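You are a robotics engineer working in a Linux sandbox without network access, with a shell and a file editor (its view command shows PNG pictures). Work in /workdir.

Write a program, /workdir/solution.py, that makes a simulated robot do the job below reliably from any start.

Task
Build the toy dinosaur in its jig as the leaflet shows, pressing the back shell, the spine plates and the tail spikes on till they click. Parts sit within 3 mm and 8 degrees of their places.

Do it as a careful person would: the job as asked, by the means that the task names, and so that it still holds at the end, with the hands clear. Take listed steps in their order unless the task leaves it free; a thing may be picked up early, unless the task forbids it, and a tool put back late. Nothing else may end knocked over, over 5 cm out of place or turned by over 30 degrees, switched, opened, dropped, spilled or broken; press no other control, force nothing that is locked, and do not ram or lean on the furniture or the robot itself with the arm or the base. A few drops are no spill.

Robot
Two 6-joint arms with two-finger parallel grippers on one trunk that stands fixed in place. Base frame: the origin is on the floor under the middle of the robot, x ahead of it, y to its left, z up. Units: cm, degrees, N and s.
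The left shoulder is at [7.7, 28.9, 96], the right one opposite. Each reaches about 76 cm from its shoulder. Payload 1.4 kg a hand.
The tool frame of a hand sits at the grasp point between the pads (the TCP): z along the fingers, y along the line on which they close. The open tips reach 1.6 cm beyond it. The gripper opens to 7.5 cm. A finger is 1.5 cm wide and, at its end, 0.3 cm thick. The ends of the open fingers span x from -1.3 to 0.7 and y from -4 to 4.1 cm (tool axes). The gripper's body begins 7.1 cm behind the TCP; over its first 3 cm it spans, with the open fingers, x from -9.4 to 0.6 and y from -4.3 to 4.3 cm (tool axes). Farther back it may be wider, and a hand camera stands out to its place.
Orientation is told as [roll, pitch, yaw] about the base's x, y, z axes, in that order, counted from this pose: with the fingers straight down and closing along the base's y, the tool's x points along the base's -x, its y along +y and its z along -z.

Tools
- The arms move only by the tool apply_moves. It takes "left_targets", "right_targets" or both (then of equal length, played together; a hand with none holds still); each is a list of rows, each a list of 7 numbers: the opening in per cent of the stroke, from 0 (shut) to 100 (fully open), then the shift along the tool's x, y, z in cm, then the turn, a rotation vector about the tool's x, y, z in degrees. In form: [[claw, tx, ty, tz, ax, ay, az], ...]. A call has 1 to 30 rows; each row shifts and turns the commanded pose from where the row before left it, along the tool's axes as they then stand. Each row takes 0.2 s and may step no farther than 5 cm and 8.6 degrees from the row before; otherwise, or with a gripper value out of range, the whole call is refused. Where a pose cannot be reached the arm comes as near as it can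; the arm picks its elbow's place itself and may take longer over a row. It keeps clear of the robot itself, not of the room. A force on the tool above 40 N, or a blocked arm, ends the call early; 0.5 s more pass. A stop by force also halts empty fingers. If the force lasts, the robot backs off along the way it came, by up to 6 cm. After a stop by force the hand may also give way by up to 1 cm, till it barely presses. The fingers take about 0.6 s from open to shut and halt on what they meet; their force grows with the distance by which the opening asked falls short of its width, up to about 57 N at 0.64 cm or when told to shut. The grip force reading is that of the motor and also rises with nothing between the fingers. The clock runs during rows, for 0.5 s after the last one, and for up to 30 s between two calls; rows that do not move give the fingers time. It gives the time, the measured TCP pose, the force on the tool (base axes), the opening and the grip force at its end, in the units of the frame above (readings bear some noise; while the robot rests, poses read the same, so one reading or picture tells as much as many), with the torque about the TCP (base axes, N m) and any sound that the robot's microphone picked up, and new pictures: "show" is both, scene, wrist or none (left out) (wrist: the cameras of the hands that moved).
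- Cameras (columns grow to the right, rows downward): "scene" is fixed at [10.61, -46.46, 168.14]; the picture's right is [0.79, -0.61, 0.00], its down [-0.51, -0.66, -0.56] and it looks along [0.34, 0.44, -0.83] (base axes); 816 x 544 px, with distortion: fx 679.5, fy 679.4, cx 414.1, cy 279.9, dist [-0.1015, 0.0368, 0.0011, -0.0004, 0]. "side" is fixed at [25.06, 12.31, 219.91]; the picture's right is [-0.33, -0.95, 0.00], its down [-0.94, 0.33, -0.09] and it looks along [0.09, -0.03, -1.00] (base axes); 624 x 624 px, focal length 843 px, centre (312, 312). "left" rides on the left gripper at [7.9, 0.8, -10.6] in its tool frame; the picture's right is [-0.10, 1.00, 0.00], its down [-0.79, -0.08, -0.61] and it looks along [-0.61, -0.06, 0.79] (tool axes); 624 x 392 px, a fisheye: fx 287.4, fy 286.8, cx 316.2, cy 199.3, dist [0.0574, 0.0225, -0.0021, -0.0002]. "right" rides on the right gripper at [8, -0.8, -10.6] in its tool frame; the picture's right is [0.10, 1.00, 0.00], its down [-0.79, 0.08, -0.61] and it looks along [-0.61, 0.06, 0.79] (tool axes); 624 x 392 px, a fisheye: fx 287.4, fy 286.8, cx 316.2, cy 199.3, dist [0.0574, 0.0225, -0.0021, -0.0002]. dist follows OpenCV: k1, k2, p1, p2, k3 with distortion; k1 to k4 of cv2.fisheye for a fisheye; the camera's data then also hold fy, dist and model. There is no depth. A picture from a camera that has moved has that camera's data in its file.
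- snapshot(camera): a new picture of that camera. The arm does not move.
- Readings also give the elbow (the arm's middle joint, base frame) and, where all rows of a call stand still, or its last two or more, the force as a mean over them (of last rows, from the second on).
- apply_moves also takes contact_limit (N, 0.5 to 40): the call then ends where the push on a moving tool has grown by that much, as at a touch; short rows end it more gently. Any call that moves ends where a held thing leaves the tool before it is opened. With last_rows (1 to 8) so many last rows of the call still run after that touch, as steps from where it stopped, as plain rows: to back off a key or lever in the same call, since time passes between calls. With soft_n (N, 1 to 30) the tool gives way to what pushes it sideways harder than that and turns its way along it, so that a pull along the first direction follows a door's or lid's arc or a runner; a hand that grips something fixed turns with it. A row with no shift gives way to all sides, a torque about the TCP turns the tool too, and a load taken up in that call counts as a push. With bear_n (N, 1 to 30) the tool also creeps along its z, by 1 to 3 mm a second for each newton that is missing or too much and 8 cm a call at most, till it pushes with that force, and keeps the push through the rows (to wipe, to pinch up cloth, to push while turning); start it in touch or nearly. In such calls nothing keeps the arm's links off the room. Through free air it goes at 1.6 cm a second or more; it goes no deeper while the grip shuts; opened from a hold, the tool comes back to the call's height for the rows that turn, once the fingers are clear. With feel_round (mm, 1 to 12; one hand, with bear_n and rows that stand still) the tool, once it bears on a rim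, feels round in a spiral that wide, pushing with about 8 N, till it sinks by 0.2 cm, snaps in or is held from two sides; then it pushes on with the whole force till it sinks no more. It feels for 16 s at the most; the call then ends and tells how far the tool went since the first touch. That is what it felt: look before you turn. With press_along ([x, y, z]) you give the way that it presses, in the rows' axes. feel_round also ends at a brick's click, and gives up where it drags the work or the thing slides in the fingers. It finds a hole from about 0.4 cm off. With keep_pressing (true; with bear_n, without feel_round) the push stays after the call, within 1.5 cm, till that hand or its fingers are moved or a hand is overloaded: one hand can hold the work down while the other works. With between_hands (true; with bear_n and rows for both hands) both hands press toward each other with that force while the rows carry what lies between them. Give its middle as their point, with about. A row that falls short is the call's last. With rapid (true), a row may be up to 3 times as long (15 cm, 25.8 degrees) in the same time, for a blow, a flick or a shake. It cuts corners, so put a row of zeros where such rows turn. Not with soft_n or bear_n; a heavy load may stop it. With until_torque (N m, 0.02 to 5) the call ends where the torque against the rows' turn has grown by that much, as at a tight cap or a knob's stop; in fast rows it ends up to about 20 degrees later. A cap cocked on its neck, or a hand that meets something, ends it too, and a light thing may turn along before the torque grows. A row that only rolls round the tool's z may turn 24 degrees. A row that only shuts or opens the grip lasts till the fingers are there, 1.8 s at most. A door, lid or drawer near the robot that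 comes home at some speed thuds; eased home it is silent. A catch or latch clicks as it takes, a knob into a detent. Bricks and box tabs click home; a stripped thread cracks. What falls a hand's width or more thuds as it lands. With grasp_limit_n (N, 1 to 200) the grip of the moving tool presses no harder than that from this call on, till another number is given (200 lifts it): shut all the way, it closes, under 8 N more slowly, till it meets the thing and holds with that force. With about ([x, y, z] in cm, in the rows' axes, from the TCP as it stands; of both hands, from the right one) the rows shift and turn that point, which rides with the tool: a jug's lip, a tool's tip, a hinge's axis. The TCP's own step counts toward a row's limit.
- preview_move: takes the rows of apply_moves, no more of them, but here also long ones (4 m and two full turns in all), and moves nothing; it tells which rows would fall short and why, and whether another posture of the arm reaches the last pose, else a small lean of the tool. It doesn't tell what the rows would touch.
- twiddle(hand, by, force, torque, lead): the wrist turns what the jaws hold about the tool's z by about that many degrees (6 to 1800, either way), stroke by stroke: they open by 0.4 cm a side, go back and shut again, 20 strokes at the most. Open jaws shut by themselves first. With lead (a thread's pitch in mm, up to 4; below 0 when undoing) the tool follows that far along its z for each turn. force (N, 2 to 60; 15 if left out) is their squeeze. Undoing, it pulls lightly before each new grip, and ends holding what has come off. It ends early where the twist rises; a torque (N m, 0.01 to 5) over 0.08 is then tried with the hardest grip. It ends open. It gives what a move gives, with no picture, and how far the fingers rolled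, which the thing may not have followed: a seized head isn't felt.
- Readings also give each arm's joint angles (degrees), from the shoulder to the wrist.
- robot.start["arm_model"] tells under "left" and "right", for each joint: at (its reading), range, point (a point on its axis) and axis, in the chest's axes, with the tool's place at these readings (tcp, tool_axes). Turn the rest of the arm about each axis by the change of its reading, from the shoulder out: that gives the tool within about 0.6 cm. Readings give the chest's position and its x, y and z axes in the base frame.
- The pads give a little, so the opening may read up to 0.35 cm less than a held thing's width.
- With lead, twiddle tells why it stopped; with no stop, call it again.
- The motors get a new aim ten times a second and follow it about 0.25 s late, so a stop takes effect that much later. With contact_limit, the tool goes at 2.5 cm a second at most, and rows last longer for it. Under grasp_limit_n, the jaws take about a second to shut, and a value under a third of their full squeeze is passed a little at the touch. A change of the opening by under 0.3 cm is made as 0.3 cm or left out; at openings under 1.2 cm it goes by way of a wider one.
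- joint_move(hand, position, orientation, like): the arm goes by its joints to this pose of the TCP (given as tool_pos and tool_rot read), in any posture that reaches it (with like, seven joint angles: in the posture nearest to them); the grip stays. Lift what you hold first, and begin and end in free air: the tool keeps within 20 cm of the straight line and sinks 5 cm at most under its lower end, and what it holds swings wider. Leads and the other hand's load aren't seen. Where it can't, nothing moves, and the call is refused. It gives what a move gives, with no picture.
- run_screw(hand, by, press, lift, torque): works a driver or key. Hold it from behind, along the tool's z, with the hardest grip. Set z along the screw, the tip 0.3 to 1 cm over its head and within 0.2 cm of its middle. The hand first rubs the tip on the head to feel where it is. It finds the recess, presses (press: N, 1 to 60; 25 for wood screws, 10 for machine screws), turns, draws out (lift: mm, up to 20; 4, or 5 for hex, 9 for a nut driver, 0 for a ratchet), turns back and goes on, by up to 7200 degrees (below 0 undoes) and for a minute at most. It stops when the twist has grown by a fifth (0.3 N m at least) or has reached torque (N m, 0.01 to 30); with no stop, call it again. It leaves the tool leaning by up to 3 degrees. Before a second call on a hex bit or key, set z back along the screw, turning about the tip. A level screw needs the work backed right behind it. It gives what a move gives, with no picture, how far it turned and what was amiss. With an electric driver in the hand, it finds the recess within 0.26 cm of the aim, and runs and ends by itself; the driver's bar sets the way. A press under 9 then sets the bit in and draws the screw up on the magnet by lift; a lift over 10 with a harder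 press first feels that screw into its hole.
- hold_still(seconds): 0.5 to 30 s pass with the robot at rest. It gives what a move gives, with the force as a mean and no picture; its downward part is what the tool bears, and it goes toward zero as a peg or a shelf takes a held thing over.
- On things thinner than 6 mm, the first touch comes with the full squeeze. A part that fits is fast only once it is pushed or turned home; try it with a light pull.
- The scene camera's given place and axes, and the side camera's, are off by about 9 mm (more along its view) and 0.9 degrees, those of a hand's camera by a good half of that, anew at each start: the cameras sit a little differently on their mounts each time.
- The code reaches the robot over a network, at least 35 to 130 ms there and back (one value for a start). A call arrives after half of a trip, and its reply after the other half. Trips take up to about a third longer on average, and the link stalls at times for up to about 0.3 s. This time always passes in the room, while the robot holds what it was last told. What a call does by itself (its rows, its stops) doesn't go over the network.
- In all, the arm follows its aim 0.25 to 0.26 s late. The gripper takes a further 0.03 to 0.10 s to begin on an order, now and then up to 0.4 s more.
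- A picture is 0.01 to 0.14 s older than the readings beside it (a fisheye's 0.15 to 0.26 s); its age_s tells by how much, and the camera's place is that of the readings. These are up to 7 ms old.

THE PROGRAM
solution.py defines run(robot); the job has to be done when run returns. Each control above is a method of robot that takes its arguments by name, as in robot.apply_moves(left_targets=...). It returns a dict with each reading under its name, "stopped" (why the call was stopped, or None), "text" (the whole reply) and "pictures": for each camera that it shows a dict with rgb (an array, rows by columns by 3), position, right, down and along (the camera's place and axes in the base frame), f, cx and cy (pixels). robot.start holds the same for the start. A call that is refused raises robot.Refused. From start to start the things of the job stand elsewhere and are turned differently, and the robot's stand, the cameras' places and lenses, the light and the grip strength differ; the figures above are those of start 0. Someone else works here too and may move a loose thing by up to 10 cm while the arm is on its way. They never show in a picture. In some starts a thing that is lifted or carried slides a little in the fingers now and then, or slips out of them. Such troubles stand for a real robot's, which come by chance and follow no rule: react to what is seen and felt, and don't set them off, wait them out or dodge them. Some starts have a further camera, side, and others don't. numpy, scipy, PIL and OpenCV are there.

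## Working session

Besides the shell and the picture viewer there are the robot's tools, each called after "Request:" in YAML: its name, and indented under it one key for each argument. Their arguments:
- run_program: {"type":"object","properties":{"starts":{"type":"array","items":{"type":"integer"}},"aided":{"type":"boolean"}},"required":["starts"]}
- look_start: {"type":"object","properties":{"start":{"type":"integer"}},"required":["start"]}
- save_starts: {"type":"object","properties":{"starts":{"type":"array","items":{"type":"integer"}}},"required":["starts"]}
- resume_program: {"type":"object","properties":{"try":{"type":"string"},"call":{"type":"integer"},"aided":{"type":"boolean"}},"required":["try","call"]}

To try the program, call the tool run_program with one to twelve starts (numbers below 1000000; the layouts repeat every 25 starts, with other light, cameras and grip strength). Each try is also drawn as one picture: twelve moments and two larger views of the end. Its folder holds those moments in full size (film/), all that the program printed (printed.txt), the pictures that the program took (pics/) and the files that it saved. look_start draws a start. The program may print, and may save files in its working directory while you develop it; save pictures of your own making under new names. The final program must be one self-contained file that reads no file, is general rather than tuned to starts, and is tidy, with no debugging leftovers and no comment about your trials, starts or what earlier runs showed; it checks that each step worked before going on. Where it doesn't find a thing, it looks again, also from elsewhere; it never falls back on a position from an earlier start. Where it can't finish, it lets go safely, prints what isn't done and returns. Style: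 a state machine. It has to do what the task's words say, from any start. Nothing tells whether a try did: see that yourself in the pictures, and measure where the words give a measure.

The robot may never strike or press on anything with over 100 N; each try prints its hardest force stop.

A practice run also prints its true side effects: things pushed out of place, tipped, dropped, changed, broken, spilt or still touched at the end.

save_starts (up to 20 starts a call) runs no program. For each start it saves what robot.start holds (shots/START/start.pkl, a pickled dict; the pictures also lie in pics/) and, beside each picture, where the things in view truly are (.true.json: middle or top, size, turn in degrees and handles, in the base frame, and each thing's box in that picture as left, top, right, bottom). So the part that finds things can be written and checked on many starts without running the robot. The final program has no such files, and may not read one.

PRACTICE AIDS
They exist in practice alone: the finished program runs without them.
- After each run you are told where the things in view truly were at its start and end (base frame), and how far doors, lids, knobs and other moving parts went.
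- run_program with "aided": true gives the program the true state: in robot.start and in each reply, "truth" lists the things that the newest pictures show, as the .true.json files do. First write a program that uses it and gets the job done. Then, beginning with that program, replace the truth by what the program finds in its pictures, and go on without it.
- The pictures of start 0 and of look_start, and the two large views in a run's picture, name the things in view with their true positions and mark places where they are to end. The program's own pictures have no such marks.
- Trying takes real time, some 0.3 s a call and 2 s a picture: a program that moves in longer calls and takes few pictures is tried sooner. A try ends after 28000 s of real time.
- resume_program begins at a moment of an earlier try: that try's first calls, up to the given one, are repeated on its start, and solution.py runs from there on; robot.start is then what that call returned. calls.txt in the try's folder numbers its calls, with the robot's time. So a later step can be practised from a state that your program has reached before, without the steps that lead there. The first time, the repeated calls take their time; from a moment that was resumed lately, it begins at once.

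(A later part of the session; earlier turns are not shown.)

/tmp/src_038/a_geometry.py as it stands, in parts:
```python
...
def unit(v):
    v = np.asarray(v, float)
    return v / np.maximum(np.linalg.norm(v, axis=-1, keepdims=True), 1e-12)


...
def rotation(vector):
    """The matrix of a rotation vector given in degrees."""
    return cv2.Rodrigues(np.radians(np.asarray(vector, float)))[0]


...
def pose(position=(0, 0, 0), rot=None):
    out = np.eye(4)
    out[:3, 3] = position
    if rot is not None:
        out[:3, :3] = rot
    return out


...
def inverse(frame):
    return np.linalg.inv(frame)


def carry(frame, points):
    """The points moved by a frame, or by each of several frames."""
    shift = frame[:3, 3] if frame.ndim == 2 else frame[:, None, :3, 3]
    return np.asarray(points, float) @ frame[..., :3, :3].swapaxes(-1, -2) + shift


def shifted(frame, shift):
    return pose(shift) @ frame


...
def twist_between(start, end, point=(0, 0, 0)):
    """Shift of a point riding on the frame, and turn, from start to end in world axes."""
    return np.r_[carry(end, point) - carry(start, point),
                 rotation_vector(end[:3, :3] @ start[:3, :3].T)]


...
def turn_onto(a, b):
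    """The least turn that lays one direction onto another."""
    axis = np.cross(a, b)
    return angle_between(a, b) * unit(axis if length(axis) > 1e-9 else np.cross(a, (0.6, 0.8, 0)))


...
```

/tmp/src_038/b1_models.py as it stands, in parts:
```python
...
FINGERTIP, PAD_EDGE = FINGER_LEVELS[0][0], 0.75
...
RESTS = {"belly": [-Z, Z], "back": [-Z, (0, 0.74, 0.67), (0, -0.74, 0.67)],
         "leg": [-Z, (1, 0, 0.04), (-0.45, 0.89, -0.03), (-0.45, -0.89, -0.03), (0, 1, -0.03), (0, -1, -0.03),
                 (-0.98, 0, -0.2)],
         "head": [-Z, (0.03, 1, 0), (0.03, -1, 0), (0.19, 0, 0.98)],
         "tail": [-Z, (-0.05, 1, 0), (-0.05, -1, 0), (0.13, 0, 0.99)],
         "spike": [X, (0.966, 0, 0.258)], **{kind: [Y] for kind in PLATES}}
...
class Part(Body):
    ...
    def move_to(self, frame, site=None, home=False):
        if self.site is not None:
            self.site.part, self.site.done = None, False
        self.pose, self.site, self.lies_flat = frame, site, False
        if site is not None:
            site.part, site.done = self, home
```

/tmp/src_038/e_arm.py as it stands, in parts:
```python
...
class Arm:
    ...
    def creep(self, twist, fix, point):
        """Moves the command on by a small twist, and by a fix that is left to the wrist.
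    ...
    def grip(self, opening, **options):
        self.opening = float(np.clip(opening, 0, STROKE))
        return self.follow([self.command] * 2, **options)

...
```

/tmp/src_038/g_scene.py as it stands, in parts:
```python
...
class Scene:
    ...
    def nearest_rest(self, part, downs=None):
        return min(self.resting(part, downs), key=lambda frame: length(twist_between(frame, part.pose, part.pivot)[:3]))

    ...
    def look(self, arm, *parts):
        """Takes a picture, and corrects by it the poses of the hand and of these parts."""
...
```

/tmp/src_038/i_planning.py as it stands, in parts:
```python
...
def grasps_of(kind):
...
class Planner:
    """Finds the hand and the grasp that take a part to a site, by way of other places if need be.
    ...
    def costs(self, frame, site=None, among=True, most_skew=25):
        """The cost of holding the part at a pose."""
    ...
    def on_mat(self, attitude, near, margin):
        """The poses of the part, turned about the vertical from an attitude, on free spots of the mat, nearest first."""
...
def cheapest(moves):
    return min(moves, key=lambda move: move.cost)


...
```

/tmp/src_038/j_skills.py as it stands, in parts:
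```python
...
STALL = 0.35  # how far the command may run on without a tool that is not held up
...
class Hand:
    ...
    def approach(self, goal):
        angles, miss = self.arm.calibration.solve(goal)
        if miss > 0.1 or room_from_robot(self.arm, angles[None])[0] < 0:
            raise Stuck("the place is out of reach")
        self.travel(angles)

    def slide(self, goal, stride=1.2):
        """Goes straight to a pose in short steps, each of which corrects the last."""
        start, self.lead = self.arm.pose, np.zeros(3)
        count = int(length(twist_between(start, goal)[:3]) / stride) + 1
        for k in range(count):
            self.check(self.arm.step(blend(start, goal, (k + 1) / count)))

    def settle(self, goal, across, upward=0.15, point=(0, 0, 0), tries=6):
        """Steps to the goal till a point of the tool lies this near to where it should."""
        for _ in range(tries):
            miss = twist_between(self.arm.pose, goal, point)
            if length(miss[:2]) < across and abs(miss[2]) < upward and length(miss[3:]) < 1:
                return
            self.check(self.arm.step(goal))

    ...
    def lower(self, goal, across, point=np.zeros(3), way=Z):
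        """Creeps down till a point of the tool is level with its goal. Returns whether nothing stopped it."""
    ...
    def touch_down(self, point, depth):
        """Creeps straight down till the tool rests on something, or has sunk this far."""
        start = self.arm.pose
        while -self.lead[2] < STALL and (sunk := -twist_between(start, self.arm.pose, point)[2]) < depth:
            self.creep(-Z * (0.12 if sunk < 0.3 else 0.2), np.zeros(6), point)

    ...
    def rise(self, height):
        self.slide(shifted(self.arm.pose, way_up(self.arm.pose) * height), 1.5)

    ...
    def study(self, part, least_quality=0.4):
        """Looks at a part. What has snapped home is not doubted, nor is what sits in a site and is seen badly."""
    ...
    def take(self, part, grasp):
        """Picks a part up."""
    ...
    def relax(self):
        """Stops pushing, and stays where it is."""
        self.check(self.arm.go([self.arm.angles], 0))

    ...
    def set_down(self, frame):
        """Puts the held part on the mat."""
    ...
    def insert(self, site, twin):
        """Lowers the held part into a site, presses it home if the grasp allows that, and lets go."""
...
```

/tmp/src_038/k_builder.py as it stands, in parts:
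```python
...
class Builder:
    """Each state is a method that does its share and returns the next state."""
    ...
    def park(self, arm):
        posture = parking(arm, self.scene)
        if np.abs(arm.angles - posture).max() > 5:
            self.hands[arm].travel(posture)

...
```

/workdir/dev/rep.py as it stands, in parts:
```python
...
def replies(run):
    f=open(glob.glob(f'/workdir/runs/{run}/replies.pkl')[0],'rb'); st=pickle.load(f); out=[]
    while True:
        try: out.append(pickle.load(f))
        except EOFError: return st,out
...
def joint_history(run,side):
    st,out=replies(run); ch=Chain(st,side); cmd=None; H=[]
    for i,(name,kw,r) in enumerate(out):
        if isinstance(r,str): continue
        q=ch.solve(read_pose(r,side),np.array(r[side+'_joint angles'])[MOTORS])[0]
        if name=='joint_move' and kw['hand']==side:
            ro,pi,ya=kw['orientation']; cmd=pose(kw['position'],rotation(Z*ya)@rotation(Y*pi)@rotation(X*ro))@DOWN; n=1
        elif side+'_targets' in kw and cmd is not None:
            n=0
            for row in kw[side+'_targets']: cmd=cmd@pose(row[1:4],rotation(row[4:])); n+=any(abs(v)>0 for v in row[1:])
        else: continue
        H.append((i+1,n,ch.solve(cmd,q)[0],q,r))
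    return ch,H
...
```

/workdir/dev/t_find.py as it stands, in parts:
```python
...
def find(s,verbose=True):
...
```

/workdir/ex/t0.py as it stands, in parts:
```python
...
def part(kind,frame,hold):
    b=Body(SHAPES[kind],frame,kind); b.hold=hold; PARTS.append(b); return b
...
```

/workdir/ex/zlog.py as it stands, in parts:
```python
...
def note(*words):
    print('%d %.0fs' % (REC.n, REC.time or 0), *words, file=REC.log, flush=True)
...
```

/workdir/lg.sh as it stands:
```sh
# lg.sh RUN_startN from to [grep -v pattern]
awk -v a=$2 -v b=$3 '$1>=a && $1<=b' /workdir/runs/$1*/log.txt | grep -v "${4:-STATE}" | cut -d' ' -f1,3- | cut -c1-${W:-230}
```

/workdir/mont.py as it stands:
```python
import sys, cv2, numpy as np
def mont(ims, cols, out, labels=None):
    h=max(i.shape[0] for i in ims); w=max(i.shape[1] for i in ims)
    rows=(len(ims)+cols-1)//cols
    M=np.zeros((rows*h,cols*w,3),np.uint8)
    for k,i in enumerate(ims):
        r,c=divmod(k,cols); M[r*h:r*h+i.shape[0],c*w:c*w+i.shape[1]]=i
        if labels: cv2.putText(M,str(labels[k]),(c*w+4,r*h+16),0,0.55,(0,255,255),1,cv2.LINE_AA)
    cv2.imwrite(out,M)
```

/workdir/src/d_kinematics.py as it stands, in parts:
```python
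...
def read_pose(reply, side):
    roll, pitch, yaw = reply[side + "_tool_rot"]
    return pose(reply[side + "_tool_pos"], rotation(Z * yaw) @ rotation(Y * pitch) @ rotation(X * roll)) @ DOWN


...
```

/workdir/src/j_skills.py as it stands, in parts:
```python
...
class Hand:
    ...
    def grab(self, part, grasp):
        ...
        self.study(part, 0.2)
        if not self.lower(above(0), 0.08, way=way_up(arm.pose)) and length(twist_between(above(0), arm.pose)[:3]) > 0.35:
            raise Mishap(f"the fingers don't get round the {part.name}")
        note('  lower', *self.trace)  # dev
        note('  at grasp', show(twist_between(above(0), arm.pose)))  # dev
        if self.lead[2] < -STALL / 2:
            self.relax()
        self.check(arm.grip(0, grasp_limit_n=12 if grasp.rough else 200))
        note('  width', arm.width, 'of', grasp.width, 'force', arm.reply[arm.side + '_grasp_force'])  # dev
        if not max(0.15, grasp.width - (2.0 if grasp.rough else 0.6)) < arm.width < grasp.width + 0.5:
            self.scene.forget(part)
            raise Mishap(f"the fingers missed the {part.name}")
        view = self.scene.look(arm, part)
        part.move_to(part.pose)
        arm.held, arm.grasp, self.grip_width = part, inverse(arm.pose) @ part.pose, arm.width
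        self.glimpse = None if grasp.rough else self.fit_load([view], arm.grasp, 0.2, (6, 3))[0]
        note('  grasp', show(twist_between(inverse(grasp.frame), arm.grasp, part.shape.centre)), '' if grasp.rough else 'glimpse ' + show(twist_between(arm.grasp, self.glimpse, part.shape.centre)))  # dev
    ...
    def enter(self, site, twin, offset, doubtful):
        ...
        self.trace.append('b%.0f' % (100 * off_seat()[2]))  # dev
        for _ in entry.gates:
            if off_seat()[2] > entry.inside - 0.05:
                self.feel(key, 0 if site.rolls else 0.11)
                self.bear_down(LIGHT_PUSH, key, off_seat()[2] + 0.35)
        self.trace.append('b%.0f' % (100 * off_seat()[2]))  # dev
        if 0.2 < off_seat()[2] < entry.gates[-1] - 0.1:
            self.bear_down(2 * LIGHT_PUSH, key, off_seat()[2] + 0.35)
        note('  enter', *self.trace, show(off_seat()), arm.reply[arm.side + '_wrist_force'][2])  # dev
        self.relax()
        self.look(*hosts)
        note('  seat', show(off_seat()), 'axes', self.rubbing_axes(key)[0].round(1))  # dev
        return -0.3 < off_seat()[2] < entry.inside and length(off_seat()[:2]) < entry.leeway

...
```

```bash
cd /workdir && cat > ex/exp12.py <<'E'


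LIMIT = 900
def experiment(b):
    sc = b.scene
    spikes = [p for p in sc.parts if p.name == 'spike']
    def tilt(p): return np.degrees(np.arcsin(p.pose[2, 2]))
    gs = [g for g in grasps_of('spike') if abs(g.frame[2, 2]) < 0.14 and g.penalty < 1]
    moves = []
    for p in spikes:
        pl = Planner(sc, b.arms, p, gs); moves.append(pl.move(pl.costs(p.pose), None, p.pose))
    m = cheapest(moves); part, arm = m.part, m.arm; hand = b.hands[arm]
    b.park(arm.partner)
    spot = np.array([-8, -14 if arm.side == 'right' else 14, 0])
    def best(pl, frames, start):
        return cheapest(pl.move(start + pl.costs(f), None, f) for f in frames)
    def move(up):
        pl = Planner(sc, b.arms, part, gs); st = pl.costs(part.pose); st[1 - b.arms.index(arm)] = np.inf
        down = rotation(Y * up) @ X
        mv = best(pl, pl.on_mat(rotation(turn_onto(down, -Z)), spot, 2.0)[:36], st)
        hand.take(part, mv.grasp)
        return mv.pose
    def bring(frame):
        above = lambda h: shifted(frame, Z * h) @ inverse(arm.grasp)
        hand.approach(above(3)); sc.look(arm)
        hand.slide(above(1.0), 1.5); hand.lower(above(0), 0.3)
        return above
    def leave(frame):
        arm.held = None; part.move_to(frame); arm.grip(2.1); hand.relax(); hand.rise(0.6); hand.rise(2.6)
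        part.lies_flat = True; hand.study(part)
    def tool_over(z, height):
        flat = sc.nearest_rest(part, RESTS['spike'][:1]); ax = flat[:3, 2]
        y = unit(np.cross(Z, ax)); y *= np.sign(y @ arm.pose[:3, 1])
        return pose(carry(flat, Z * z) + Z * (height + FINGERTIP), np.c_[np.cross(y, -Z), y, -Z]), ax
    def s0():
        hand.set_down(move(3))
    def s1():
        frame = move(-2); above = bring(frame)
        arm.grip(0, grasp_limit_n=2); hand.touch_down(np.zeros(3), 0.35)
        z = twist_between(above(0), arm.pose)[2]; leave(frame); return z
    def poke(z0, gap, slant, depth):
        arm.grip(gap, grasp_limit_n=200)
        hand.approach(tool_over(z0, 3)[0]); hand.study(part)
        t, ax = tool_over(z0 + slant * 0.6, 1.6); hand.slide(t, 1.5); hand.settle(t, 0.15, 0.3)
        hand.lower(tool_over(z0 + slant * 0.4, 1.0)[0], 0.1)
        goal = tool_over(z0, 0.6)[0]
        for _ in range(8):
            if -hand.lead[2] > STALL or twist_between(goal, arm.pose)[2] < -depth: break
            hand.creep(-0.12 * (Z + slant * ax), np.zeros(6), np.zeros(3))
        z = twist_between(goal, arm.pose)[2]
        hand.relax()
        for _ in range(4): hand.creep(0.12 * Z, np.zeros(6), np.zeros(3))
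        hand.rise(2.5); arm.grip(2.1); hand.study(part); return z
    def s2(): return poke(-0.2, 0.5, 0, 0.3)
    def s3(): return poke(-0.2, 0, 0.6, 0.2)
    def s4():
        arm.grip(2.1)
        hand.approach(tool_over(0.3, 3)[0]); hand.study(part)
        t, ax = tool_over(0.3, 1.3); hand.slide(t, 1.5); hand.settle(t, 0.15, 0.3)
        hand.lower(tool_over(0.3, -0.05)[0], 0.08)
        arm.grip(0, grasp_limit_n=2); start = arm.pose
        for _ in range(6):
            if -hand.lead[2] > STALL or twist_between(start, arm.pose)[2] < -0.35: break
            hand.creep(-0.12 * (Z + 0.5 * ax), np.zeros(6), np.zeros(3))
        z = twist_between(start, arm.pose)[2]
        arm.grip(2.1); hand.relax(); hand.rise(0.6); hand.rise(2.6); hand.study(part); return z
    out = []
    try:
        first = True
        for s in (s2, s3, s4, s1, s0) * 3:
            if tilt(part) > -7 or first:
                frame = move(-14); bring(frame); leave(frame); first = False
            before = tilt(part); z = s()
            out.append('%s %.0f>%.0f z%.2f' % (s.__name__, before, tilt(part), z or 0)); note('RESULT', out[-1], '%.2f' % part.quality)
    finally:
        print('; '.join(out))
Builder.choose = experiment
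E
bash build.sh ex/zlog.py ex/exp12.py; cat build.sh; python3 -c "
import numpy as np,sys
sys.path.insert(0,'dev')
from lib import *
d=rotation(Y*-14)@X; print(d, rotation(turn_onto(d,-Z))[2,2])"
```

```text
2779 solution.py
cd /workdir; cat src/*.py > solution.py; [ -n "$1" ] && cat "$@" >> solution.py; python3 -c "import ast;ast.parse(open('/workdir/solution.py').read())"; wc -l solution.py
[0.97  0.    0.242] -0.24192189559966779
```

Request:
run_program:
  starts: [50,52,58,35]
  aided: true

```text
start 50: the program ran to its end; ended at 818 s after 834 calls; force stops 0; side effects: none; picture: runs/039_start50/film.png
truly, at the start (base frame, cm): belly shell middle [30.1, 30.9, 74.1], turned 82.0 degrees; dinosaur leg middle [44.2, 46.8, 73.2], turned 5.0 degrees; dinosaur leg middle [58.8, 10.1, 75.6], turned 141.0 degrees; dinosaur leg middle [39.6, 50.3, 74.8], turned 179.0 degrees; dinosaur leg middle [36.7, 39.4, 75.6], turned -6.0 degrees; dinosaur head middle [34.6, -19.3, 74.1], turned 8.0 degrees; dinosaur tail middle [34.8, -8.2, 74.1], turned -87.0 degrees; back shell middle [47.3, 32.4, 74.9], turned -178.0 degrees; small spine plate middle [51.0, -26.0, 74.6], turned -90.0 degrees; medium spine plate middle [51.0, -36.0, 74.9], turned -90.0 degrees; large spine plate middle [56.5, -26.0, 75.2], turned -90.0 degrees; medium spine plate middle [51.0, -21.0, 74.9], turned -90.0 degrees; small spine plate middle [56.5, -21.0, 74.6], turned -90.0 degrees; medium spine plate middle [56.5, -31.0, 74.9], turned -90.0 degrees; small spine plate middle [51.0, -31.0, 74.6], turned -90.0 degrees; small spine plate middle [56.5, -36.0, 74.6], turned -90.0 degrees
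truly, at the end (base frame, cm): belly shell middle [30.1, 30.9, 74.1], turned 82.0 degrees; dinosaur leg middle [44.2, 46.8, 73.2], turned 5.0 degrees; dinosaur leg middle [58.8, 10.1, 75.6], turned 141.0 degrees; dinosaur leg middle [39.6, 50.3, 74.8], turned 179.0 degrees; dinosaur leg middle [36.7, 39.4, 75.6], turned -6.0 degrees; dinosaur head middle [34.6, -19.3, 74.1], turned 8.0 degrees; dinosaur tail middle [34.8, -8.2, 74.1], turned -87.0 degrees; back shell middle [47.3, 32.4, 74.9], turned -178.0 degrees; small spine plate middle [51.0, -26.0, 74.6], turned -90.0 degrees; medium spine plate middle [51.0, -36.0, 74.9], turned -90.0 degrees; large spine plate middle [56.5, -26.0, 75.2], turned -90.0 degrees; medium spine plate middle [51.0, -21.0, 74.9], turned -90.0 degrees; small spine plate middle [56.5, -21.0, 74.6], turned -90.0 degrees; medium spine plate middle [56.5, -31.0, 74.9], turned -90.0 degrees; small spine plate middle [51.0, -31.0, 74.6], turned -90.0 degrees; small spine plate middle [56.5, -36.0, 74.6], turned -90.0 degrees
s2 -15>-15 z-0.14; s3 -15>0 z-0.18; s4 -15>-15 z0.02; s1 -15>0 z-0.08; s0 -15>-0 z0.00; s2 -15>0 z-0.26; s3 -15>0 z-0.13; s4 -15>-15 z-0.02; s1 -15>0 z-0.07; s0 -15>0 z0.00; s2 -15>0 z-0.21; s3 -15>-15 z-0.28; s4 -15>-15 z0.01; s1 -15>-0 z-0.08; s0 -15>0 z0.00
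calls 834 pics 118 sim 818 cpu 61 wall 732

start 52: the program ran to its end; ended at 802 s after 826 calls; force stops 0; side effects: none; picture: runs/039_start52/film.png
truly, at the start (base frame, cm): belly shell middle [51.5, 29.5, 74.1], turned -86.0 degrees; dinosaur leg middle [42.8, 44.5, 74.8], turned 8.0 degrees; dinosaur leg middle [38.2, 19.9, 75.6], turned -146.0 degrees; dinosaur leg middle [62.0, 8.2, 75.6], turned 126.0 degrees; dinosaur leg middle [48.1, 39.8, 75.6], turned 137.0 degrees; dinosaur head middle [42.5, -39.8, 74.1], turned -170.0 degrees; dinosaur tail middle [39.8, -8.2, 74.1], turned -87.0 degrees; back shell middle [63.3, 40.3, 74.9], turned -111.0 degrees; small spine plate middle [56.0, -26.0, 74.6], turned -90.0 degrees; medium spine plate middle [56.0, -36.0, 74.9], turned -90.0 degrees; large spine plate middle [61.5, -26.0, 75.2], turned -90.0 degrees; medium spine plate middle [56.0, -21.0, 74.9], turned -90.0 degrees; small spine plate middle [61.5, -21.0, 74.6], turned -90.0 degrees; medium spine plate middle [61.5, -31.0, 74.9], turned -90.0 degrees; small spine plate middle [56.0, -31.0, 74.6], turned -90.0 degrees; small spine plate middle [61.5, -36.0, 74.6], turned -90.0 degrees
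truly, at the end (base frame, cm): belly shell middle [51.5, 29.5, 74.1], turned -86.0 degrees; dinosaur leg middle [42.8, 44.5, 74.8], turned 8.0 degrees; dinosaur leg middle [38.2, 19.9, 75.6], turned -146.0 degrees; dinosaur leg middle [62.0, 8.2, 75.6], turned 126.0 degrees; dinosaur leg middle [48.1, 39.8, 75.6], turned 137.0 degrees; dinosaur head middle [42.5, -39.8, 74.1], turned -170.0 degrees; dinosaur tail middle [39.8, -8.2, 74.1], turned -87.0 degrees; back shell middle [63.3, 40.3, 74.9], turned -111.0 degrees; small spine plate middle [56.0, -26.0, 74.6], turned -90.0 degrees; medium spine plate middle [56.0, -36.0, 74.9], turned -90.0 degrees; large spine plate middle [61.5, -26.0, 75.2], turned -90.0 degrees; medium spine plate middle [56.0, -21.0, 74.9], turned -90.0 degrees; small spine plate middle [61.5, -21.0, 74.6], turned -90.0 degrees; medium spine plate middle [61.5, -31.0, 74.9], turned -90.0 degrees; small spine plate middle [56.0, -31.0, 74.6], turned -90.0 degrees; small spine plate middle [61.5, -36.0, 74.6], turned -90.0 degrees
s2 -15>-15 z-0.15; s3 -15>0 z0.36; s4 -15>-15 z-0.05; s1 -15>0 z-0.10; s0 -15>-0 z0.00; s2 -0>0 z-0.17; s3 -15>-0 z-0.14; s4 -15>-15 z-0.16; s1 -15>0 z-0.13; s0 -15>-15 z0.00; s2 -15>-0 z-0.09; s3 -15>-0 z-0.14; s4 -15>-15 z-0.03; s1 -15>-0 z-0.12; s0 -15>-15 z0.00
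calls 826 pics 118 sim 802 cpu 53 wall 716

start 58: the program ran to its end; ended at 916 s after 901 calls; force stops 0; side effects: none; picture: runs/039_start58/film.png
truly, at the start (base frame, cm): belly shell middle [44.2, 39.4, 74.1], turned 97.0 degrees; dinosaur leg middle [35.7, 31.9, 75.6], turned -112.0 degrees; dinosaur leg middle [38.0, 21.9, 75.6], turned -46.0 degrees; dinosaur leg middle [36.4, 53.0, 75.6], turned -120.0 degrees; dinosaur leg middle [44.9, 56.7, 73.1], turned -174.0 degrees; dinosaur head middle [34.6, -11.6, 74.1], turned 102.0 degrees; dinosaur tail middle [39.8, 1.8, 74.1], turned -87.0 degrees; back shell middle [69.9, 42.6, 74.2], turned -66.0 degrees; small spine plate middle [56.0, -16.0, 74.6], turned -90.0 degrees; medium spine plate middle [56.0, -26.0, 74.9], turned -90.0 degrees; large spine plate middle [61.5, -16.0, 75.2], turned -90.0 degrees; medium spine plate middle [56.0, -11.0, 74.9], turned -90.0 degrees; small spine plate middle [61.5, -11.0, 74.6], turned -90.0 degrees; medium spine plate middle [61.5, -21.0, 74.9], turned -90.0 degrees; small spine plate middle [56.0, -21.0, 74.6], turned -90.0 degrees; small spine plate middle [61.5, -26.0, 74.6], turned -90.0 degrees
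truly, at the end (base frame, cm): belly shell middle [44.2, 39.4, 74.1], turned 97.0 degrees; dinosaur leg middle [35.7, 31.9, 75.6], turned -112.0 degrees; dinosaur leg middle [38.0, 21.9, 75.6], turned -46.0 degrees; dinosaur leg middle [36.4, 53.0, 75.6], turned -120.0 degrees; dinosaur leg middle [44.9, 56.7, 73.1], turned -174.0 degrees; dinosaur head middle [34.6, -11.6, 74.1], turned 102.0 degrees; dinosaur tail middle [39.8, 1.8, 74.1], turned -87.0 degrees; back shell middle [69.9, 42.6, 74.2], turned -66.0 degrees; small spine plate middle [56.0, -16.0, 74.6], turned -90.0 degrees; medium spine plate middle [56.0, -26.0, 74.9], turned -90.0 degrees; large spine plate middle [61.5, -16.0, 75.2], turned -90.0 degrees; medium spine plate middle [56.0, -11.0, 74.9], turned -90.0 degrees; small spine plate middle [61.5, -11.0, 74.6], turned -90.0 degrees; medium spine plate middle [61.5, -21.0, 74.9], turned -90.0 degrees; small spine plate middle [56.0, -21.0, 74.6], turned -90.0 degrees; small spine plate middle [61.5, -26.0, 74.6], turned -90.0 degrees
s2 -15>-15 z-0.05; s3 -15>0 z-0.12; s4 -15>-15 z-0.03; s1 -15>0 z-0.08; s0 -15>-0 z0.00; s2 -15>-0 z-0.20; s3 -15>-0 z-0.13; s4 -15>-15 z-0.03; s1 -15>0 z-0.11; s0 -15>-0 z0.00; s2 -15>-0 z-0.12; s3 -15>-0 z-0.14; s4 -15>-15 z-0.04; s1 -15>-0 z-0.10
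ne 2641, in call
    if self.n > globals().get('LIMIT', 4500): raise RuntimeError('call limit')
                                              ^^^^^^^^^^^^^^^^^^^^^^^^^^^^^^^^
RuntimeError: call limit

calls 901 pics 124 sim 916 cpu 56 wall 781

start 35: the program ran to its end; ended at 859 s after 901 calls; force stops 0; side effects: dino spike2 is still touched; picture: runs/039_start35/film.png
truly, at the start (base frame, cm): belly shell middle [37.0, 35.0, 74.1], turned -91.0 degrees; dinosaur leg middle [24.0, 18.8, 75.6], turned -63.0 degrees; dinosaur leg middle [45.2, 1.0, 75.6], turned -18.0 degrees; dinosaur leg middle [46.1, 16.0, 75.6], turned 79.0 degrees; dinosaur leg middle [23.5, 28.7, 75.6], turned -9.0 degrees; dinosaur head middle [20.8, -22.9, 74.1], turned 123.0 degrees; dinosaur tail middle [21.9, -8.5, 74.1], turned -126.0 degrees; back shell middle [48.0, 28.5, 74.9], turned -73.0 degrees; small spine plate middle [41.0, -31.0, 74.6], turned -90.0 degrees; medium spine plate middle [41.0, -41.0, 74.9], turned -90.0 degrees; large spine plate middle [46.5, -31.0, 75.2], turned -90.0 degrees; medium spine plate middle [41.0, -26.0, 74.9], turned -90.0 degrees; small spine plate middle [46.5, -26.0, 74.6], turned -90.0 degrees; medium spine plate middle [46.5, -36.0, 74.9], turned -90.0 degrees; small spine plate middle [41.0, -36.0, 74.6], turned -90.0 degrees; small spine plate middle [46.5, -41.0, 74.6], turned -90.0 degrees
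truly, at the end (base frame, cm): belly shell middle [37.0, 35.0, 74.1], turned -91.0 degrees; dinosaur leg middle [24.0, 18.8, 75.6], turned -63.0 degrees; dinosaur leg middle [45.2, 1.0, 75.6], turned -18.0 degrees; dinosaur leg middle [46.1, 16.0, 75.6], turned 79.0 degrees; dinosaur leg middle [23.5, 28.7, 75.6], turned -9.0 degrees; dinosaur head middle [20.8, -22.9, 74.1], turned 123.0 degrees; dinosaur tail middle [21.9, -8.5, 74.1], turned -126.0 degrees; back shell middle [48.0, 28.5, 74.9], turned -73.0 degrees; small spine plate middle [41.0, -31.0, 74.6], turned -90.0 degrees; medium spine plate middle [41.0, -41.0, 74.9], turned -90.0 degrees; large spine plate middle [46.5, -31.0, 75.2], turned -90.0 degrees; medium spine plate middle [41.0, -26.0, 74.9], turned -90.0 degrees; small spine plate middle [46.5, -26.0, 74.6], turned -90.0 degrees; medium spine plate middle [46.5, -36.0, 74.9], turned -90.0 degrees; small spine plate middle [41.0, -36.0, 74.6], turned -90.0 degrees; small spine plate middle [46.5, -41.0, 74.6], turned -90.0 degrees
s2 -15>-0 z-0.21; s3 -15>-0 z-0.12; s4 -15>-15 z-0.12; s1 -15>-0 z-0.39; s0 -15>-0 z0.00; s2 -15>-0 z-0.19; s3 -15>-0 z-0.16; s4 -15>-15 z-0.04; s1 -15>-0 z-0.40; s0 -15>-0 z0.00; s2 -15>-0 z-0.22; s3 -15>-0 z-0.18; s4 -15>-0 z-0.25; s1 -15>-0 z-0.18
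ne 2641, in call
    if self.n > globals().get('LIMIT', 4500): raise RuntimeError('call limit')
                                              ^^^^^^^^^^^^^^^^^^^^^^^^^^^^^^^^
RuntimeError: call limit

calls 901 pics 125 sim 859 cpu 49 wall 749
```

```bash
cd /workdir
grep -n "  !" runs/038_start*/log.txt | grep -v "snap\|click" | cut -c1-260 | head -20; n=$(grep "  !.*40" runs/038_start57/log.txt | head -1 | cut -d' ' -f1); W=220 bash lg.sh 038_start57 $((n-25)) $((n+25))
```

```text
runs/038_start48/log.txt:181:552 676s   ! apply_moves None thud 
runs/038_start48/log.txt:441:1389 1648s   ! apply_moves stopped in row 2 (right hand): the arm was blocked; the commanded pose is now the measured one None 
runs/038_start48/log.txt:549:1601 1975s   ! apply_moves stopped in row 2 (right hand): the arm was blocked; the commanded pose is now the measured one None 
runs/038_start48/log.txt:551:1607 1980s   ! apply_moves None thud 
runs/038_start48/log.txt:719:1976 2552s   ! apply_moves stopped in row 2 (right hand): the arm was blocked; the commanded pose is now the measured one None 
runs/038_start49/log.txt:170:540 572s   ! apply_moves stopped in row 1 (right hand): the held thing left the tool; the commanded pose is now the measured one None 
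runs/038_start49/log.txt:347:1070 1139s   ! apply_moves stopped in row 1 (right hand): the force on the tool passed its limit at 40 N (the readings are from after the stop); the commanded pose is now the measured one None 
runs/038_start49/log.txt:423:1286 1379s   ! apply_moves stopped in row 10 (left hand): the arm was blocked; the commanded pose is now the measured one None 
runs/038_start52/log.txt:490:1478 1632s   ! apply_moves stopped in row 3 (right hand): the arm was blocked; the commanded pose is now the measured one None 
runs/038_start54/log.txt:564:1618 1888s   ! apply_moves stopped in row 1 (right hand): the held thing left the tool; the commanded pose is now the measured one None 
runs/038_start55/log.txt:594:1805 2189s   ! apply_moves stopped in row 2 (right hand): the arm was blocked; the commanded pose is now the measured one None 
runs/038_start55/log.txt:643:1930 2340s   ! apply_moves None None 
runs/038_start56/log.txt:165:507 558s   ! joint_move stopped (left hand): the force on the tool passed its limit at 40 N (the readings are from after the stop); the commanded pose is now the measured one None 
runs/038_start57/log.txt:681:1970 2185s   ! apply_moves stopped in row 1 (right hand): the force on the tool passed its limit at 40 N (the readings are from after the stop); the commanded pose is now the measured one None 
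runs/038_start58/log.txt:616:1842 2178s   ! apply_moves None None 
runs/038_start59/log.txt:170:519 625s   ! apply_moves None None 
runs/038_start59/log.txt:173:520 626s   ! apply_moves None None 
runs/038_start59/log.txt:178:531 654s   ! apply_moves None None 
runs/038_start59/log.txt:181:532 655s   ! apply_moves None None 
runs/038_start59/log.txt:186:543 683s   ! apply_moves None None 
1950  look#1950 0.68 [-0.4 0.2 -1.2|0.0 0.2 0.0] | small plate 0.37 [-0.6 -0.3 -0.2|0.2 -1.8 -0.3]
1950 MISHAP the small plate is not where it should be
1956 PLAN small plate on the tail right cost 4.2 from [  5.  -30.8   1.8] to small plate on the tail [0. 0. 0.]  [[0.0, 1.0, 0.0], [0.5, 0.0, -0.87], [-0.58, 0.0, 2.19]]
1959  look#1959 0.72 [-0.0 -0.4 0.6|-0.1 0.1 0.0] | small plate 0.78 [-0.5 -0.0 -0.1|1.0 0.3 1.9]
1965  look#1965 0.71 [0.0 -0.1 0.5|-0.0 0.0 0.0] | small plate 0.52 [-0.1 0.2 -0.0|-0.4 0.3 0.3]
1969   lower 15,2,155 -0,-7,102 -27,-12,25 -28,-12,3 -27,-16,59 -22,-7,16 6,-4,17 23,1,12 -7,1,-1
1969   at grasp [-0.7 0.1 -0.1|1.0 -0.3 -0.0]
1970   ! apply_moves stopped in row 1 (right hand): the force on the tool passed its limit at 40 N (the readings are from after the stop); the commanded pose is now the measured one None 
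1970 MISHAP stopped in row 1 (right hand): the force on the tool passed its limit at 40 N (the readings are from after the stop); the commanded pose is now the measured one
1977 PLAN small plate on the tail right cost 7.3 from [  4.9 -30.7   1.8] to small plate on the tail [0. 0. 0.]  [[0.0, 1.0, 0.0], [0.5, 0.0, -0.87], [-0.58, 0.0, 2.19]]
1980  look#1980 0.71 [-0.5 -1.0 -0.1|-0.1 0.2 -0.1] | small plate 0.10 [0.0 0.0 0.0|0.0 0.0 0.0]
1980 MISHAP the small plate is not where it should be
1985 PLAN small plate on the tail right cost 9.3 from [  5.  -30.8   1.8] to rack [0. 0. 0.]  [[0.0, -1.0, 0.0], [0.0, 0.0, -1.0], [0.1, 0.0, 2.03]]
1988  look#1988 0.68 [0.4 0.1 0.6|0.2 0.2 0.0] | small plate 0.19 [0.0 0.0 0.0|0.0 0.0 0.0]
1988 MISHAP the small plate is not where it should be
1994 PLAN small plate on the tail right cost 9.8 from [  5.  -30.8   1.8] to rack [0. 0. 0.]  [[0.0, -1.0, 0.0], [0.38, 0.0, -0.92], [-0.28, 0.0, 2.19]]
```

```bash
cd /workdir/dev && cat > t_rp.py <<'E'
from rep import *
run=sys.argv[1]; st,out=replies(run); out=[o for o in out if not isinstance(o[2],str)]
for n in range(int(sys.argv[3]),int(sys.argv[4])+1):
    name,kw,r=out[n-1]; s=sys.argv[2]
    rows=kw.get(s+'_targets')
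    print(n,name[:5],len(rows or []),rows and round(rows[-1][0]),{k:v for k,v in kw.items() if 'targets' not in k and k!='show' and name!='joint_move'},r[s+'_tool_pos'],'F',r[s+'_wrist_force'],'w',r[s+'_width'],r[s+'_grasp_force'],(r['stopped'] or '')[:40], r['text'][:r['text'].find('time:')][120:300].replace('\n',' '))
E
python3 t_rp.py 038_start57 right 1967 1974; python3 t_rp.py 038_start49 right 1068 1073;  python3 t_rp.py 038_start56 left 503 509; cd ..; W=200 bash lg.sh 038_start56 490 512
```

```text
1967 apply 1 20 {} [56.35, -15.84, 76.46] F [2.1, 0.1, 1.3] w 1.44 0.1  
1968 apply 1 20 {} [56.51, -15.76, 76.42] F [2.8, 0.6, 0.7] w 1.44 0.0  
1969 apply 1 20 {} [56.2, -15.81, 76.27] F [-8.5, -0.9, 1.2] w 1.44 0.1  
1970 apply 2 0 {'grasp_limit_n': 200} [56.71, -15.76, 77.53] F [-0.1, -0.3, 1.6] w 0.37 57.7 stopped in row 1 (right hand): the force 
1971 joint 0 None {} [56.71, -15.75, 77.52] F [-0.5, -0.9, 0.8] w 0.37 57.5  
1972 apply 2 20 {} [56.7, -15.75, 77.41] F [-2.8, -0.8, 1.8] w 1.48 0.1  
1973 apply 1 20 {} [56.6, -15.75, 76.96] F [3.0, 0.7, -0.9] w 1.48 0.1  
1974 apply 1 20 {} [56.21, -15.84, 77.22] F [-4.3, -1.0, -2.0] w 1.48 0.1  
1068 apply 1 20 {} [40.86, -21.43, 76.05] F [0.7, 0.0, 0.1] w 1.51 0.1  
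1069 apply 1 20 {} [40.93, -21.46, 75.99] F [0.8, 1.2, 0.4] w 1.51 0.0  
1070 apply 2 0 {'grasp_limit_n': 200} [41.01, -21.31, 76.3] F [1.1, 0.6, 0.5] w 0.55 0.3 stopped in row 1 (right hand): the force 
1071 apply 0 None {} [41.06, -21.31, 76.28] F [0.9, 0.0, 0.9] w 0.57 0.0  
1072 joint 0 None {} [41.06, -21.32, 76.27] F [0.6, 0.3, 2.2] w 0.57 0.0  
1073 apply 2 21 {} [41.05, -21.33, 76.27] F [-1.2, 0.2, 0.6] w 1.59 0.2  
503 apply 1 83 {} [61.99, 38.15, 78.35] F [-12.6, -2.7, 0.2] w 6.22 0.1  
504 apply 1 83 {} [62.39, 38.41, 81.02] F [3.7, 1.5, 0.5] w 6.22 0.0  
505 apply 1 83 {} [61.69, 38.15, 79.73] F [7.5, 1.9, -1.7] w 6.22 0.0  
506 apply 2 83 {} [61.77, 38.13, 80.6] F [-33.2, -9.7, -3.6] w 6.22 0.0  
507 joint 0 None {} [60.65, 37.81, 78.09] F [11.0, 3.5, -2.4] w 6.22 0.0 stopped (left hand): the force on the to 
508 joint 0 None {} [60.51, 37.74, 77.64] F [10.7, 2.6, -1.6] w 6.22 0.0  
509 apply 2 83 {} [60.72, 37.78, 77.82] F [9.8, 3.2, -2.0] w 6.22 0.1  
491  look#491 0.78 [0.3 0.2 1.0|0.3 0.1 0.0] | tail 0.77 [0.4 -0.1 0.0|-0.5 0.3 0.1] | leg 0.77 [-0.2 2.1 -0.1|0.1 0.3 -6.0] | leg 0.59 [0.1 1.1 0.0|-0.5 0.0 1.0] | leg 0.67 [-0.1 0.8 -0.0|0.7 -2.0 2.
491 INSPECT leg [0.6  0.59] [0.7 1.5 -0.7|-1.0 -0.9 1.2] leg [0.54 0.72] [0.8 -0.7 0.7|-0.5 -0.0 -5.0] leg [0.67] [0.6 0.9 -0.7|0.7 -0.9 2.3] leg [0.66 0.77] [-0.0 0.7 0.7|0.5 -0.7 -1.7] head [0.72 0.
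491 PLAN back shell left cost 8.3 from [14.4 33.   2.2] to back shell [-0. -0. -0.]  [[0.0, 1.0, 0.0], [-0.13, 0.0, -0.99], [-0.95, 0.0, 1.88]]
495  look#495 0.80 [-0.9 -0.6 -0.3|-0.1 0.2 0.0] | back 0.78 [-0.9 2.1 -0.8|-0.4 0.9 0.1]
502  look#502 0.67 [-1.5 0.5 0.4|-0.2 0.2 0.1] | back 0.65 [2.0 -1.2 0.2|-0.1 0.1 -0.1]
502 MISHAP the fingers don't get round the back
507   ! joint_move stopped (left hand): the force on the tool passed its limit at 40 N (the readings are from after the stop); the commanded pose is now the measured one None 
508 PLAN back shell left cost 10.6 from [14.5 33.1  2.1] to None [10.  16.   0.6]  [[0.0, -1.0, 0.0], [-0.61, 0.0, -0.79], [-0.2, 0.0, 1.58]]
511  look#511 0.52 [-1.0 -1.3 -0.9|0.0 0.3 0.0] | back 0.51 [-1.0 -0.3 -0.1|-0.2 -0.2 -0.2]
```

```bash
cd /workdir; grep -n "PLAN small plate on the head" runs/038_start48/log.txt | head -3 | cut -c1-220; W=260 bash lg.sh 038_start48 1335 1420 "grep -v STATE" | grep -v "lower\|at grasp\|width" | head -40
```

```text
383:1221 1445s PLAN small plate on the head right cost 3.1 from [ 10.5 -40.8   1.8] to small plate on the head [0. 0. 0.]  [[0.0, -1.0, 0.0], [-0.5, 0.0, -0.87], [0.58, 0.0, 2.19]]
453:1406 1673s PLAN small plate on the head left cost 1.5 from [0.  8.6 7.4] to small plate on the head [-0. -0.  0.]  [[0.0, 1.0, 0.0], [-0.38, 0.0, -0.92], [0.28, 0.0, 2.19]]
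461:1414 1687s PLAN small plate on the head left cost 2.1 from [-0.2  8.7  7.4] to small plate on the head [0. 0. 0.]  [[0.0, -1.0, 0.0], [-0.5, 0.0, -0.87], [0.58, 0.0, 2.19]]
1341  look#1341 0.76 [-0.1 0.3 1.0|0.0 -0.1 -0.0] | head 0.59 [-0.3 -1.6 0.0|-1.6 -4.5 -1.0] | belly 0.68 [-0.5 -0.2 0.1|-0.1 0.6 -0.1]
1353   enter 12,2,5 5,-2,-8 > [0.8 0.6 -0.8|-0.3 0.4 -0.1] -38 b-8 b-8 [0.8 0.6 -0.8|-0.3 0.4 -0.1] 2.5
1355  look#1355 0.70 [-0.0 -0.0 0.6|-0.0 -0.0 -0.1] | head 0.67 [1.6 -3.9 -0.0|-0.8 4.8 4.6] | belly 0.60 [-0.1 0.4 -0.1|0.3 0.1 0.2]
1355   seat [-3.5 4.5 -0.2|-0.3 0.3 -4.7] axes [ 0.  1. -0.]
1358  look#1358 0.75 [0.0 0.2 -1.1|-0.0 0.0 0.0] | head 0.62 [-1.5 4.2 0.0|0.9 -5.1 -4.8] | belly 0.68 [0.2 -0.4 0.1|-0.4 -0.1 -0.2]
1358   lifted? 0.62 0.31 [-1.0 1.4 8.2|-9.4 1.9 3.1]
1360  look#1360 0.76 [0.3 -0.1 -0.3|-0.0 0.0 -0.0] | head 0.61 [0.3 -0.9 -0.0|3.4 -1.9 1.3] | belly 0.66 [-0.2 -1.7 0.0|-0.9 0.1 0.0]
1360   held 0.53 [-0.4 0.1 1.0|0.3 -1.5 0.0] w 0.4
1362  look#1362 0.83 [-0.2 -0.3 -0.1|0.0 0.1 -0.1]
1363  look#1363 0.85 [-0.2 0.1 0.4|0.0 0.0 0.0]
1364   EXAMINE 2 0.62 [0.8 -0.1 -0.5|0.1 -0.4 -0.1] [0.62 0.62 0.62 0.62 0.63 0.62 0.62 0.63 0.61]
1370  look#1370 0.74 [-0.4 0.8 0.2|0.1 -0.1 0.1] | head 0.59 [-0.6 -0.2 0.0|-3.3 1.8 -2.1] | belly 0.61 [0.2 1.6 0.0|1.1 -0.1 -0.1]
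1381   enter 4,13,21 -11,-4,-3 > [1.0 -1.3 -0.7|0.6 1.0 -0.0] -5 b-7 b-7 [1.0 -1.3 -0.7|0.6 1.0 -0.0] 1.9
1383  look#1383 0.71 [0.1 0.1 0.7|0.0 -0.0 -0.0] | head 0.00 [0.0 0.0 0.0|0.0 0.0 0.0] | belly 0.60 [-0.0 0.7 -0.1|0.3 0.1 0.1]
1383   seat [1.2 -1.1 0.1|0.6 1.0 -0.0] axes [ 0.  1. -0.]
1389   ! apply_moves stopped in row 2 (right hand): the arm was blocked; the commanded pose is now the measured one None 
1389   press 0 [-0.6 -0.0 -0.9|-0.1 0.4 -0.3] [1.0, -0.3, 5.0] []
1397  look#1397 0.82 [0.9 -1.0 -0.6|-0.1 0.0 -0.1] | small plate 0.72 [3.5 -1.5 -0.1|0.2 1.2 3.9] | head 0.58 [2.0 0.9 -0.0|0.1 5.2 3.9]
1397 STATE choose cpu 186
1397 STATE press_home cpu 186
1397 PRESS left cost 0.8 [[-0.0, -1.0, 0.0], [-0.13, 0.0, -0.99], [0.23, -0.0, 2.11]]
1401  look#1401 0.80 [0.0 1.1 0.4|0.0 0.1 0.1] | small plate 0.24 [0.0 0.0 0.0|0.0 0.0 0.0] | head 0.69 [-0.7 -6.5 -0.1|1.1 -0.5 -2.4]
1401 MISHAP the small plate is not where it should be
1401 STATE recover cpu 188
1406 STATE choose cpu 188
1406 STATE search cpu 188
1406 STATE choose cpu 188
1406 PLAN small plate on the head left cost 1.5 from [0.  8.6 7.4] to small plate on the head [-0. -0.  0.]  [[0.0, 1.0, 0.0], [-0.38, 0.0, -0.92], [0.28, 0.0, 2.19]]
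1406 STATE fetch cpu 189
1409  look#1409 0.79 [0.4 0.1 0.4|-0.2 0.0 -0.1] | head 0.66 [-0.1 0.4 0.0|-0.9 -4.9 -1.0] | small plate 0.35 [-1.1 4.3 0.5|-1.5 -0.8 -0.1]
1409 MISHAP the small plate is not where it should be
1409 STATE recover cpu 189
1414 STATE choose cpu 189
1414 STATE search cpu 189
1414 STATE choose cpu 189
1414 PLAN small plate on the head left cost 2.1 from [-0.2  8.7  7.4] to small plate on the head [0. 0. 0.]  [[0.0, -1.0, 0.0], [-0.5, 0.0, -0.87], [0.58, 0.0, 2.19]]
1414 STATE fetch cpu 191
1417  look#1417 0.80 [0.4 0.9 -0.0|0.1 -0.1 0.2] | head 0.60 [-0.1 -6.8 -0.0|0.1 5.8 1.4] | small plate 0.00 [0.0 0.0 0.0|0.0 0.0 0.0]
1417 MISHAP the small plate is not where it should be
1417 STATE recover cpu 192
```

```bash
cd /workdir; for r in runs/038_start* runs/034_start*; do awk -v r=$(basename $r) '/PLAN|PRESS/{on=($0 ~ /to (small|medium) plate on the (head|tail)/); if(on){match($0,/to (small|medium) plate on the (head|tail)/); t=substr($0,RSTART+3,1) substr($0,RSTART+RLENGTH-4,1); g=$0; sub(/.*\[\[/,"",g); sub(/\], \[[^[]*$/,"",g); gsub(/[][ ]/,"",g)}} on&&/  enter/{s=$0; sub(/.*> /,"",s); n++; out=out "\n  " t " " $1 " " substr(s,1,125)} END{print r out}' $r/log.txt; done | grep -v "^0" | grep " f" | head -50; grep -h "PLAN small plate on the head" runs/038_start*/log.txt | grep "to small plate on the head" | sed -E 's/.*head (left|right) cost ([0-9.]+).*(\[\[.*\]), \[.*/\1 \2 \3/'
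```

```text
  sh 1271 [0.3 -0.8 6.4|0.4 -0.9 -0.0] -35 b54 f-3,-6,4(12) f0,-4,-3(18) f4,-7,-3(28) f11,-18,-10(40) b42 [10.8 -5.4 -10.7|-1.0 -2.1 -0
  mt 1087 [1.4 0.7 6.9|-0.2 -0.4 0.2] -44 b66 f3,-1,1(12) f6,-1,2(15) f8,-2,2(21) f15,2,1(31) b68 [1.2 -0.1 6.8|-0.4 -0.5 0.2] 4.3
  mt 1117 [0.6 1.9 6.1|0.3 -0.3 0.0] -47 b58 f4,-2,3(12) f7,-4,4(15) f7,-4,5(20) f14,-3,5(31) b63 [1.2 1.0 6.3|0.2 -0.7 0.2] 5.2
  sh 1188 [0.2 -0.2 6.1|-0.0 0.0 -0.1] -39 b57 f5,-0,2(12) f8,-2,2(14) f8,-1,0(19) f17,1,1(29) b58 [-0.0 -1.0 5.0|-0.3 -0.2 -1.0] 7.4
  sh 1220 [3.7 0.3 5.9|0.0 -0.6 -0.2] -41 b57 f3,-10,-1(12) f4,-10,-0(15) f8,-7,0(24) f9,-5,0(35) b53 [5.6 -0.1 5.2|-0.1 -1.3 -0.6] 6.7
  sh 1258 [-0.1 0.3 6.9|-0.5 -0.1 -0.0] -38 b68 f4,9,-23(12) b19 [-0.8 0.7 1.9|-0.5 0.0 -0.1] 4.3
  mt 1324 [0.5 -0.6 5.8|-0.5 -0.4 0.1] -40 b54 f4,-4,4(12) f8,-2,5(14) f14,-7,3(19) f18,3,5(25) b55 [-0.2 -2.5 5.2|-1.1 -0.5 0.6] 6.2
  mt 1633 [1.4 0.2 6.3|0.2 -0.4 0.0] -40 b59 f-0,1,0(12) f4,5,0(17) f6,6,-2(24) f21,21,-7(36) b5 [-1.9 1.7 0.5|0.8 0.8 -0.2] 3.6
  mt 1489 [0.1 0.0 6.4|-0.2 -0.2 -0.1] -45 b63 f1,1,-1(12) f2,2,-2(16) f5,2,-1(25) f25,13,-26(36) b3 [-2.5 1.4 0.3|0.2 0.4 0.1] 4.5
  mt 1792 [0.2 -0.0 6.4|-0.1 -0.6 -0.1] -38 b61 f3,-1,2(12) f4,-1,1(15) f27,-5,3(22) f26,-3,1(21) b61 [-0.5 -2.2 5.6|-0.5 0.3 -0.1] 5.2
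  mt 1823 [1.8 1.2 6.4|0.4 -0.8 -0.0] -36 b59 f5,-2,1(12) f6,-0,2(14) f7,0,1(20) f15,-5,2(31) b60 [1.8 0.4 5.2|0.3 -0.1 0.3] 6.0
  mt 1857 [-0.9 0.8 6.6|0.5 0.3 0.0] -49 b62 f2,0,2(12) f5,-0,-0(15) f7,-2,-3(22) f13,-0,-1(32) b58 [-1.8 -0.1 5.3|0.5 0.8 0.3] 6.1
  st 1628 [-0.3 0.5 6.8|-0.1 0.5 -0.0] -35 b59 f2,-3,-1(12) f5,-4,-0(16) f9,-4,1(23) f16,-9,1(32) b59 [0.6 -0.2 5.1|-0.1 -0.4 -0.2] 6.6
  st 1661 [-1.6 0.3 6.4|0.2 0.2 0.1] -38 b62 f1,-3,-2(12) f-0,1,-2(16) f8,-8,-3(25) f9,-6,-2(34) b57 [-1.7 -1.2 5.1|-0.4 0.0 0.4] 6.2
  st 1695 [-0.5 -0.1 6.7|-0.2 -0.1 -0.0] -35 b62 f1,-2,-2(12) f7,-2,-0(16) f8,-3,2(22) f7,-4,-1(31) b62 [-0.3 -0.2 6.2|-0.3 0.2 0.3] 3.
  st 1722 [-2.7 -1.4 6.5|-0.3 0.3 0.1] -46 b60 f0,-2,-2(12) f1,-2,-2(17) f6,-2,0(26) f6,-4,-0(36) b62 [-2.9 -1.0 6.2|-1.3 -0.2 0.7] 4.9
  st 1748 [-0.6 -1.7 7.0|0.1 0.1 0.2] -39 b65 f1,-2,1(12) f-0,-3,-1(16) f3,-4,1(26) f3,-5,-0(39) b63 [-1.3 -2.1 6.3|0.0 0.2 0.3] 1.8
  st 1788 [-1.8 0.7 6.3|0.2 -1.0 -0.0] -53 b59 f-1,1,-2(12) f-7,4,-1(18) f6,-14,-0(31) f8,-13,0(41) b62 [-2.7 0.2 5.2|-1.7 -1.6 0.6] 5.
  mt 1878 [-1.0 1.6 5.4|0.8 -0.0 -0.0] -41 b49 f3,-2,-2(12) f6,2,3(15) f11,4,-0(20) f15,1,-0(28) b48 [-1.0 0.5 4.1|0.5 0.3 0.9] 6.7
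  mt 1909 [-1.1 1.3 6.7|-0.4 0.6 0.2] -44 b62 f3,-3,-1(12) f4,0,1(15) f7,-1,2(22) f8,-6,2(32) b66 [-1.5 1.5 6.6|-1.6 1.6 1.7] 3.2
  st 2049 [0.4 0.5 4.1|0.4 -0.3 -0.1] -41 b37 f2,4,-2(12) f3,0,1(16) f8,4,3(23) f17,13,-5(33) b-20 [-2.5 1.6 -2.0|0.4 0.2 0.0] 1.7
  mt 1092 [-0.5 -0.2 6.2|-0.0 0.0 0.1] -36 b59 f3,1,-1(12) f4,2,-0(15) f-4,19,-52(22) b2 [-2.8 -0.8 0.2|-0.2 0.7 0.1] 2.9
  mt 1222 [0.5 -1.0 6.6|0.3 -0.1 0.1] -39 b61 f-0,2,-3(12) f2,4,-4(17) f0,9,-2(26) f16,21,-3(40) b6 [-3.1 -0.9 0.6|0.6 1.0 -0.6] -0.2
  st 1238 [-1.4 -0.6 7.0|-0.6 0.2 0.1] -38 b67 f3,-2,1(12) f5,-2,2(15) f8,-2,-0(22) f17,-7,6(32) b68 [-1.3 -1.6 6.8|-1.1 -0.3 0.3] 2.8
  mt 1200 [0.2 0.1 6.3|0.1 -0.1 0.1] -42 b60 f1,2,-1(12) f7,3,-0(16) f9,5,-0(22) f11,7,-1(31) b60 [-0.8 0.6 5.6|0.2 -0.1 0.2] 8.8
  mt 1234 [-0.5 -1.3 6.2|0.2 0.2 0.0] -40 b59 f5,1,2(12) f6,3,-0(14) f7,4,-2(20) f9,4,-0(30) b58 [-1.1 -1.1 5.5|-0.2 0.6 -0.7] 7.3
right 3.1 [[0.0, -1.0, 0.0], [-0.5, 0.0, -0.87]
left 1.5 [[0.0, 1.0, 0.0], [-0.38, 0.0, -0.92]
left 2.1 [[0.0, -1.0, 0.0], [-0.5, 0.0, -0.87]
right 4.7 [[0.0, 1.0, 0.0], [0.38, 0.0, -0.92]
right 4.2 [[0.0, -1.0, 0.0], [-0.38, 0.0, -0.92]
left 3.6 [[0.0, -1.0, 0.0], [-0.71, 0.0, -0.71]
left 2.8 [[0.0, 1.0, 0.0], [0.38, 0.0, -0.92]
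left 2.3 [[0.0, 1.0, 0.0], [0.0, 0.0, -1.0]
right 24.9 [[1.0, 0.0, 0.0], [0.0, -0.79, -0.61]
left 2.5 [[0.0, -1.0, 0.0], [-0.61, 0.0, -0.79]
left 3.2 [[0.0, -1.0, 0.0], [-0.71, 0.0, -0.71]
left 4.7 [[0.0, -1.0, 0.0], [-0.79, 0.0, -0.61]
left 3.2 [[0.0, 1.0, 0.0], [0.26, 0.0, -0.97]
left 2.8 [[0.0, 1.0, 0.0], [0.38, 0.0, -0.92]
left 2.7 [[0.0, 1.0, 0.0], [0.26, 0.0, -0.97]
right 1.3 [[0.0, 1.0, 0.0], [0.26, 0.0, -0.97]
```

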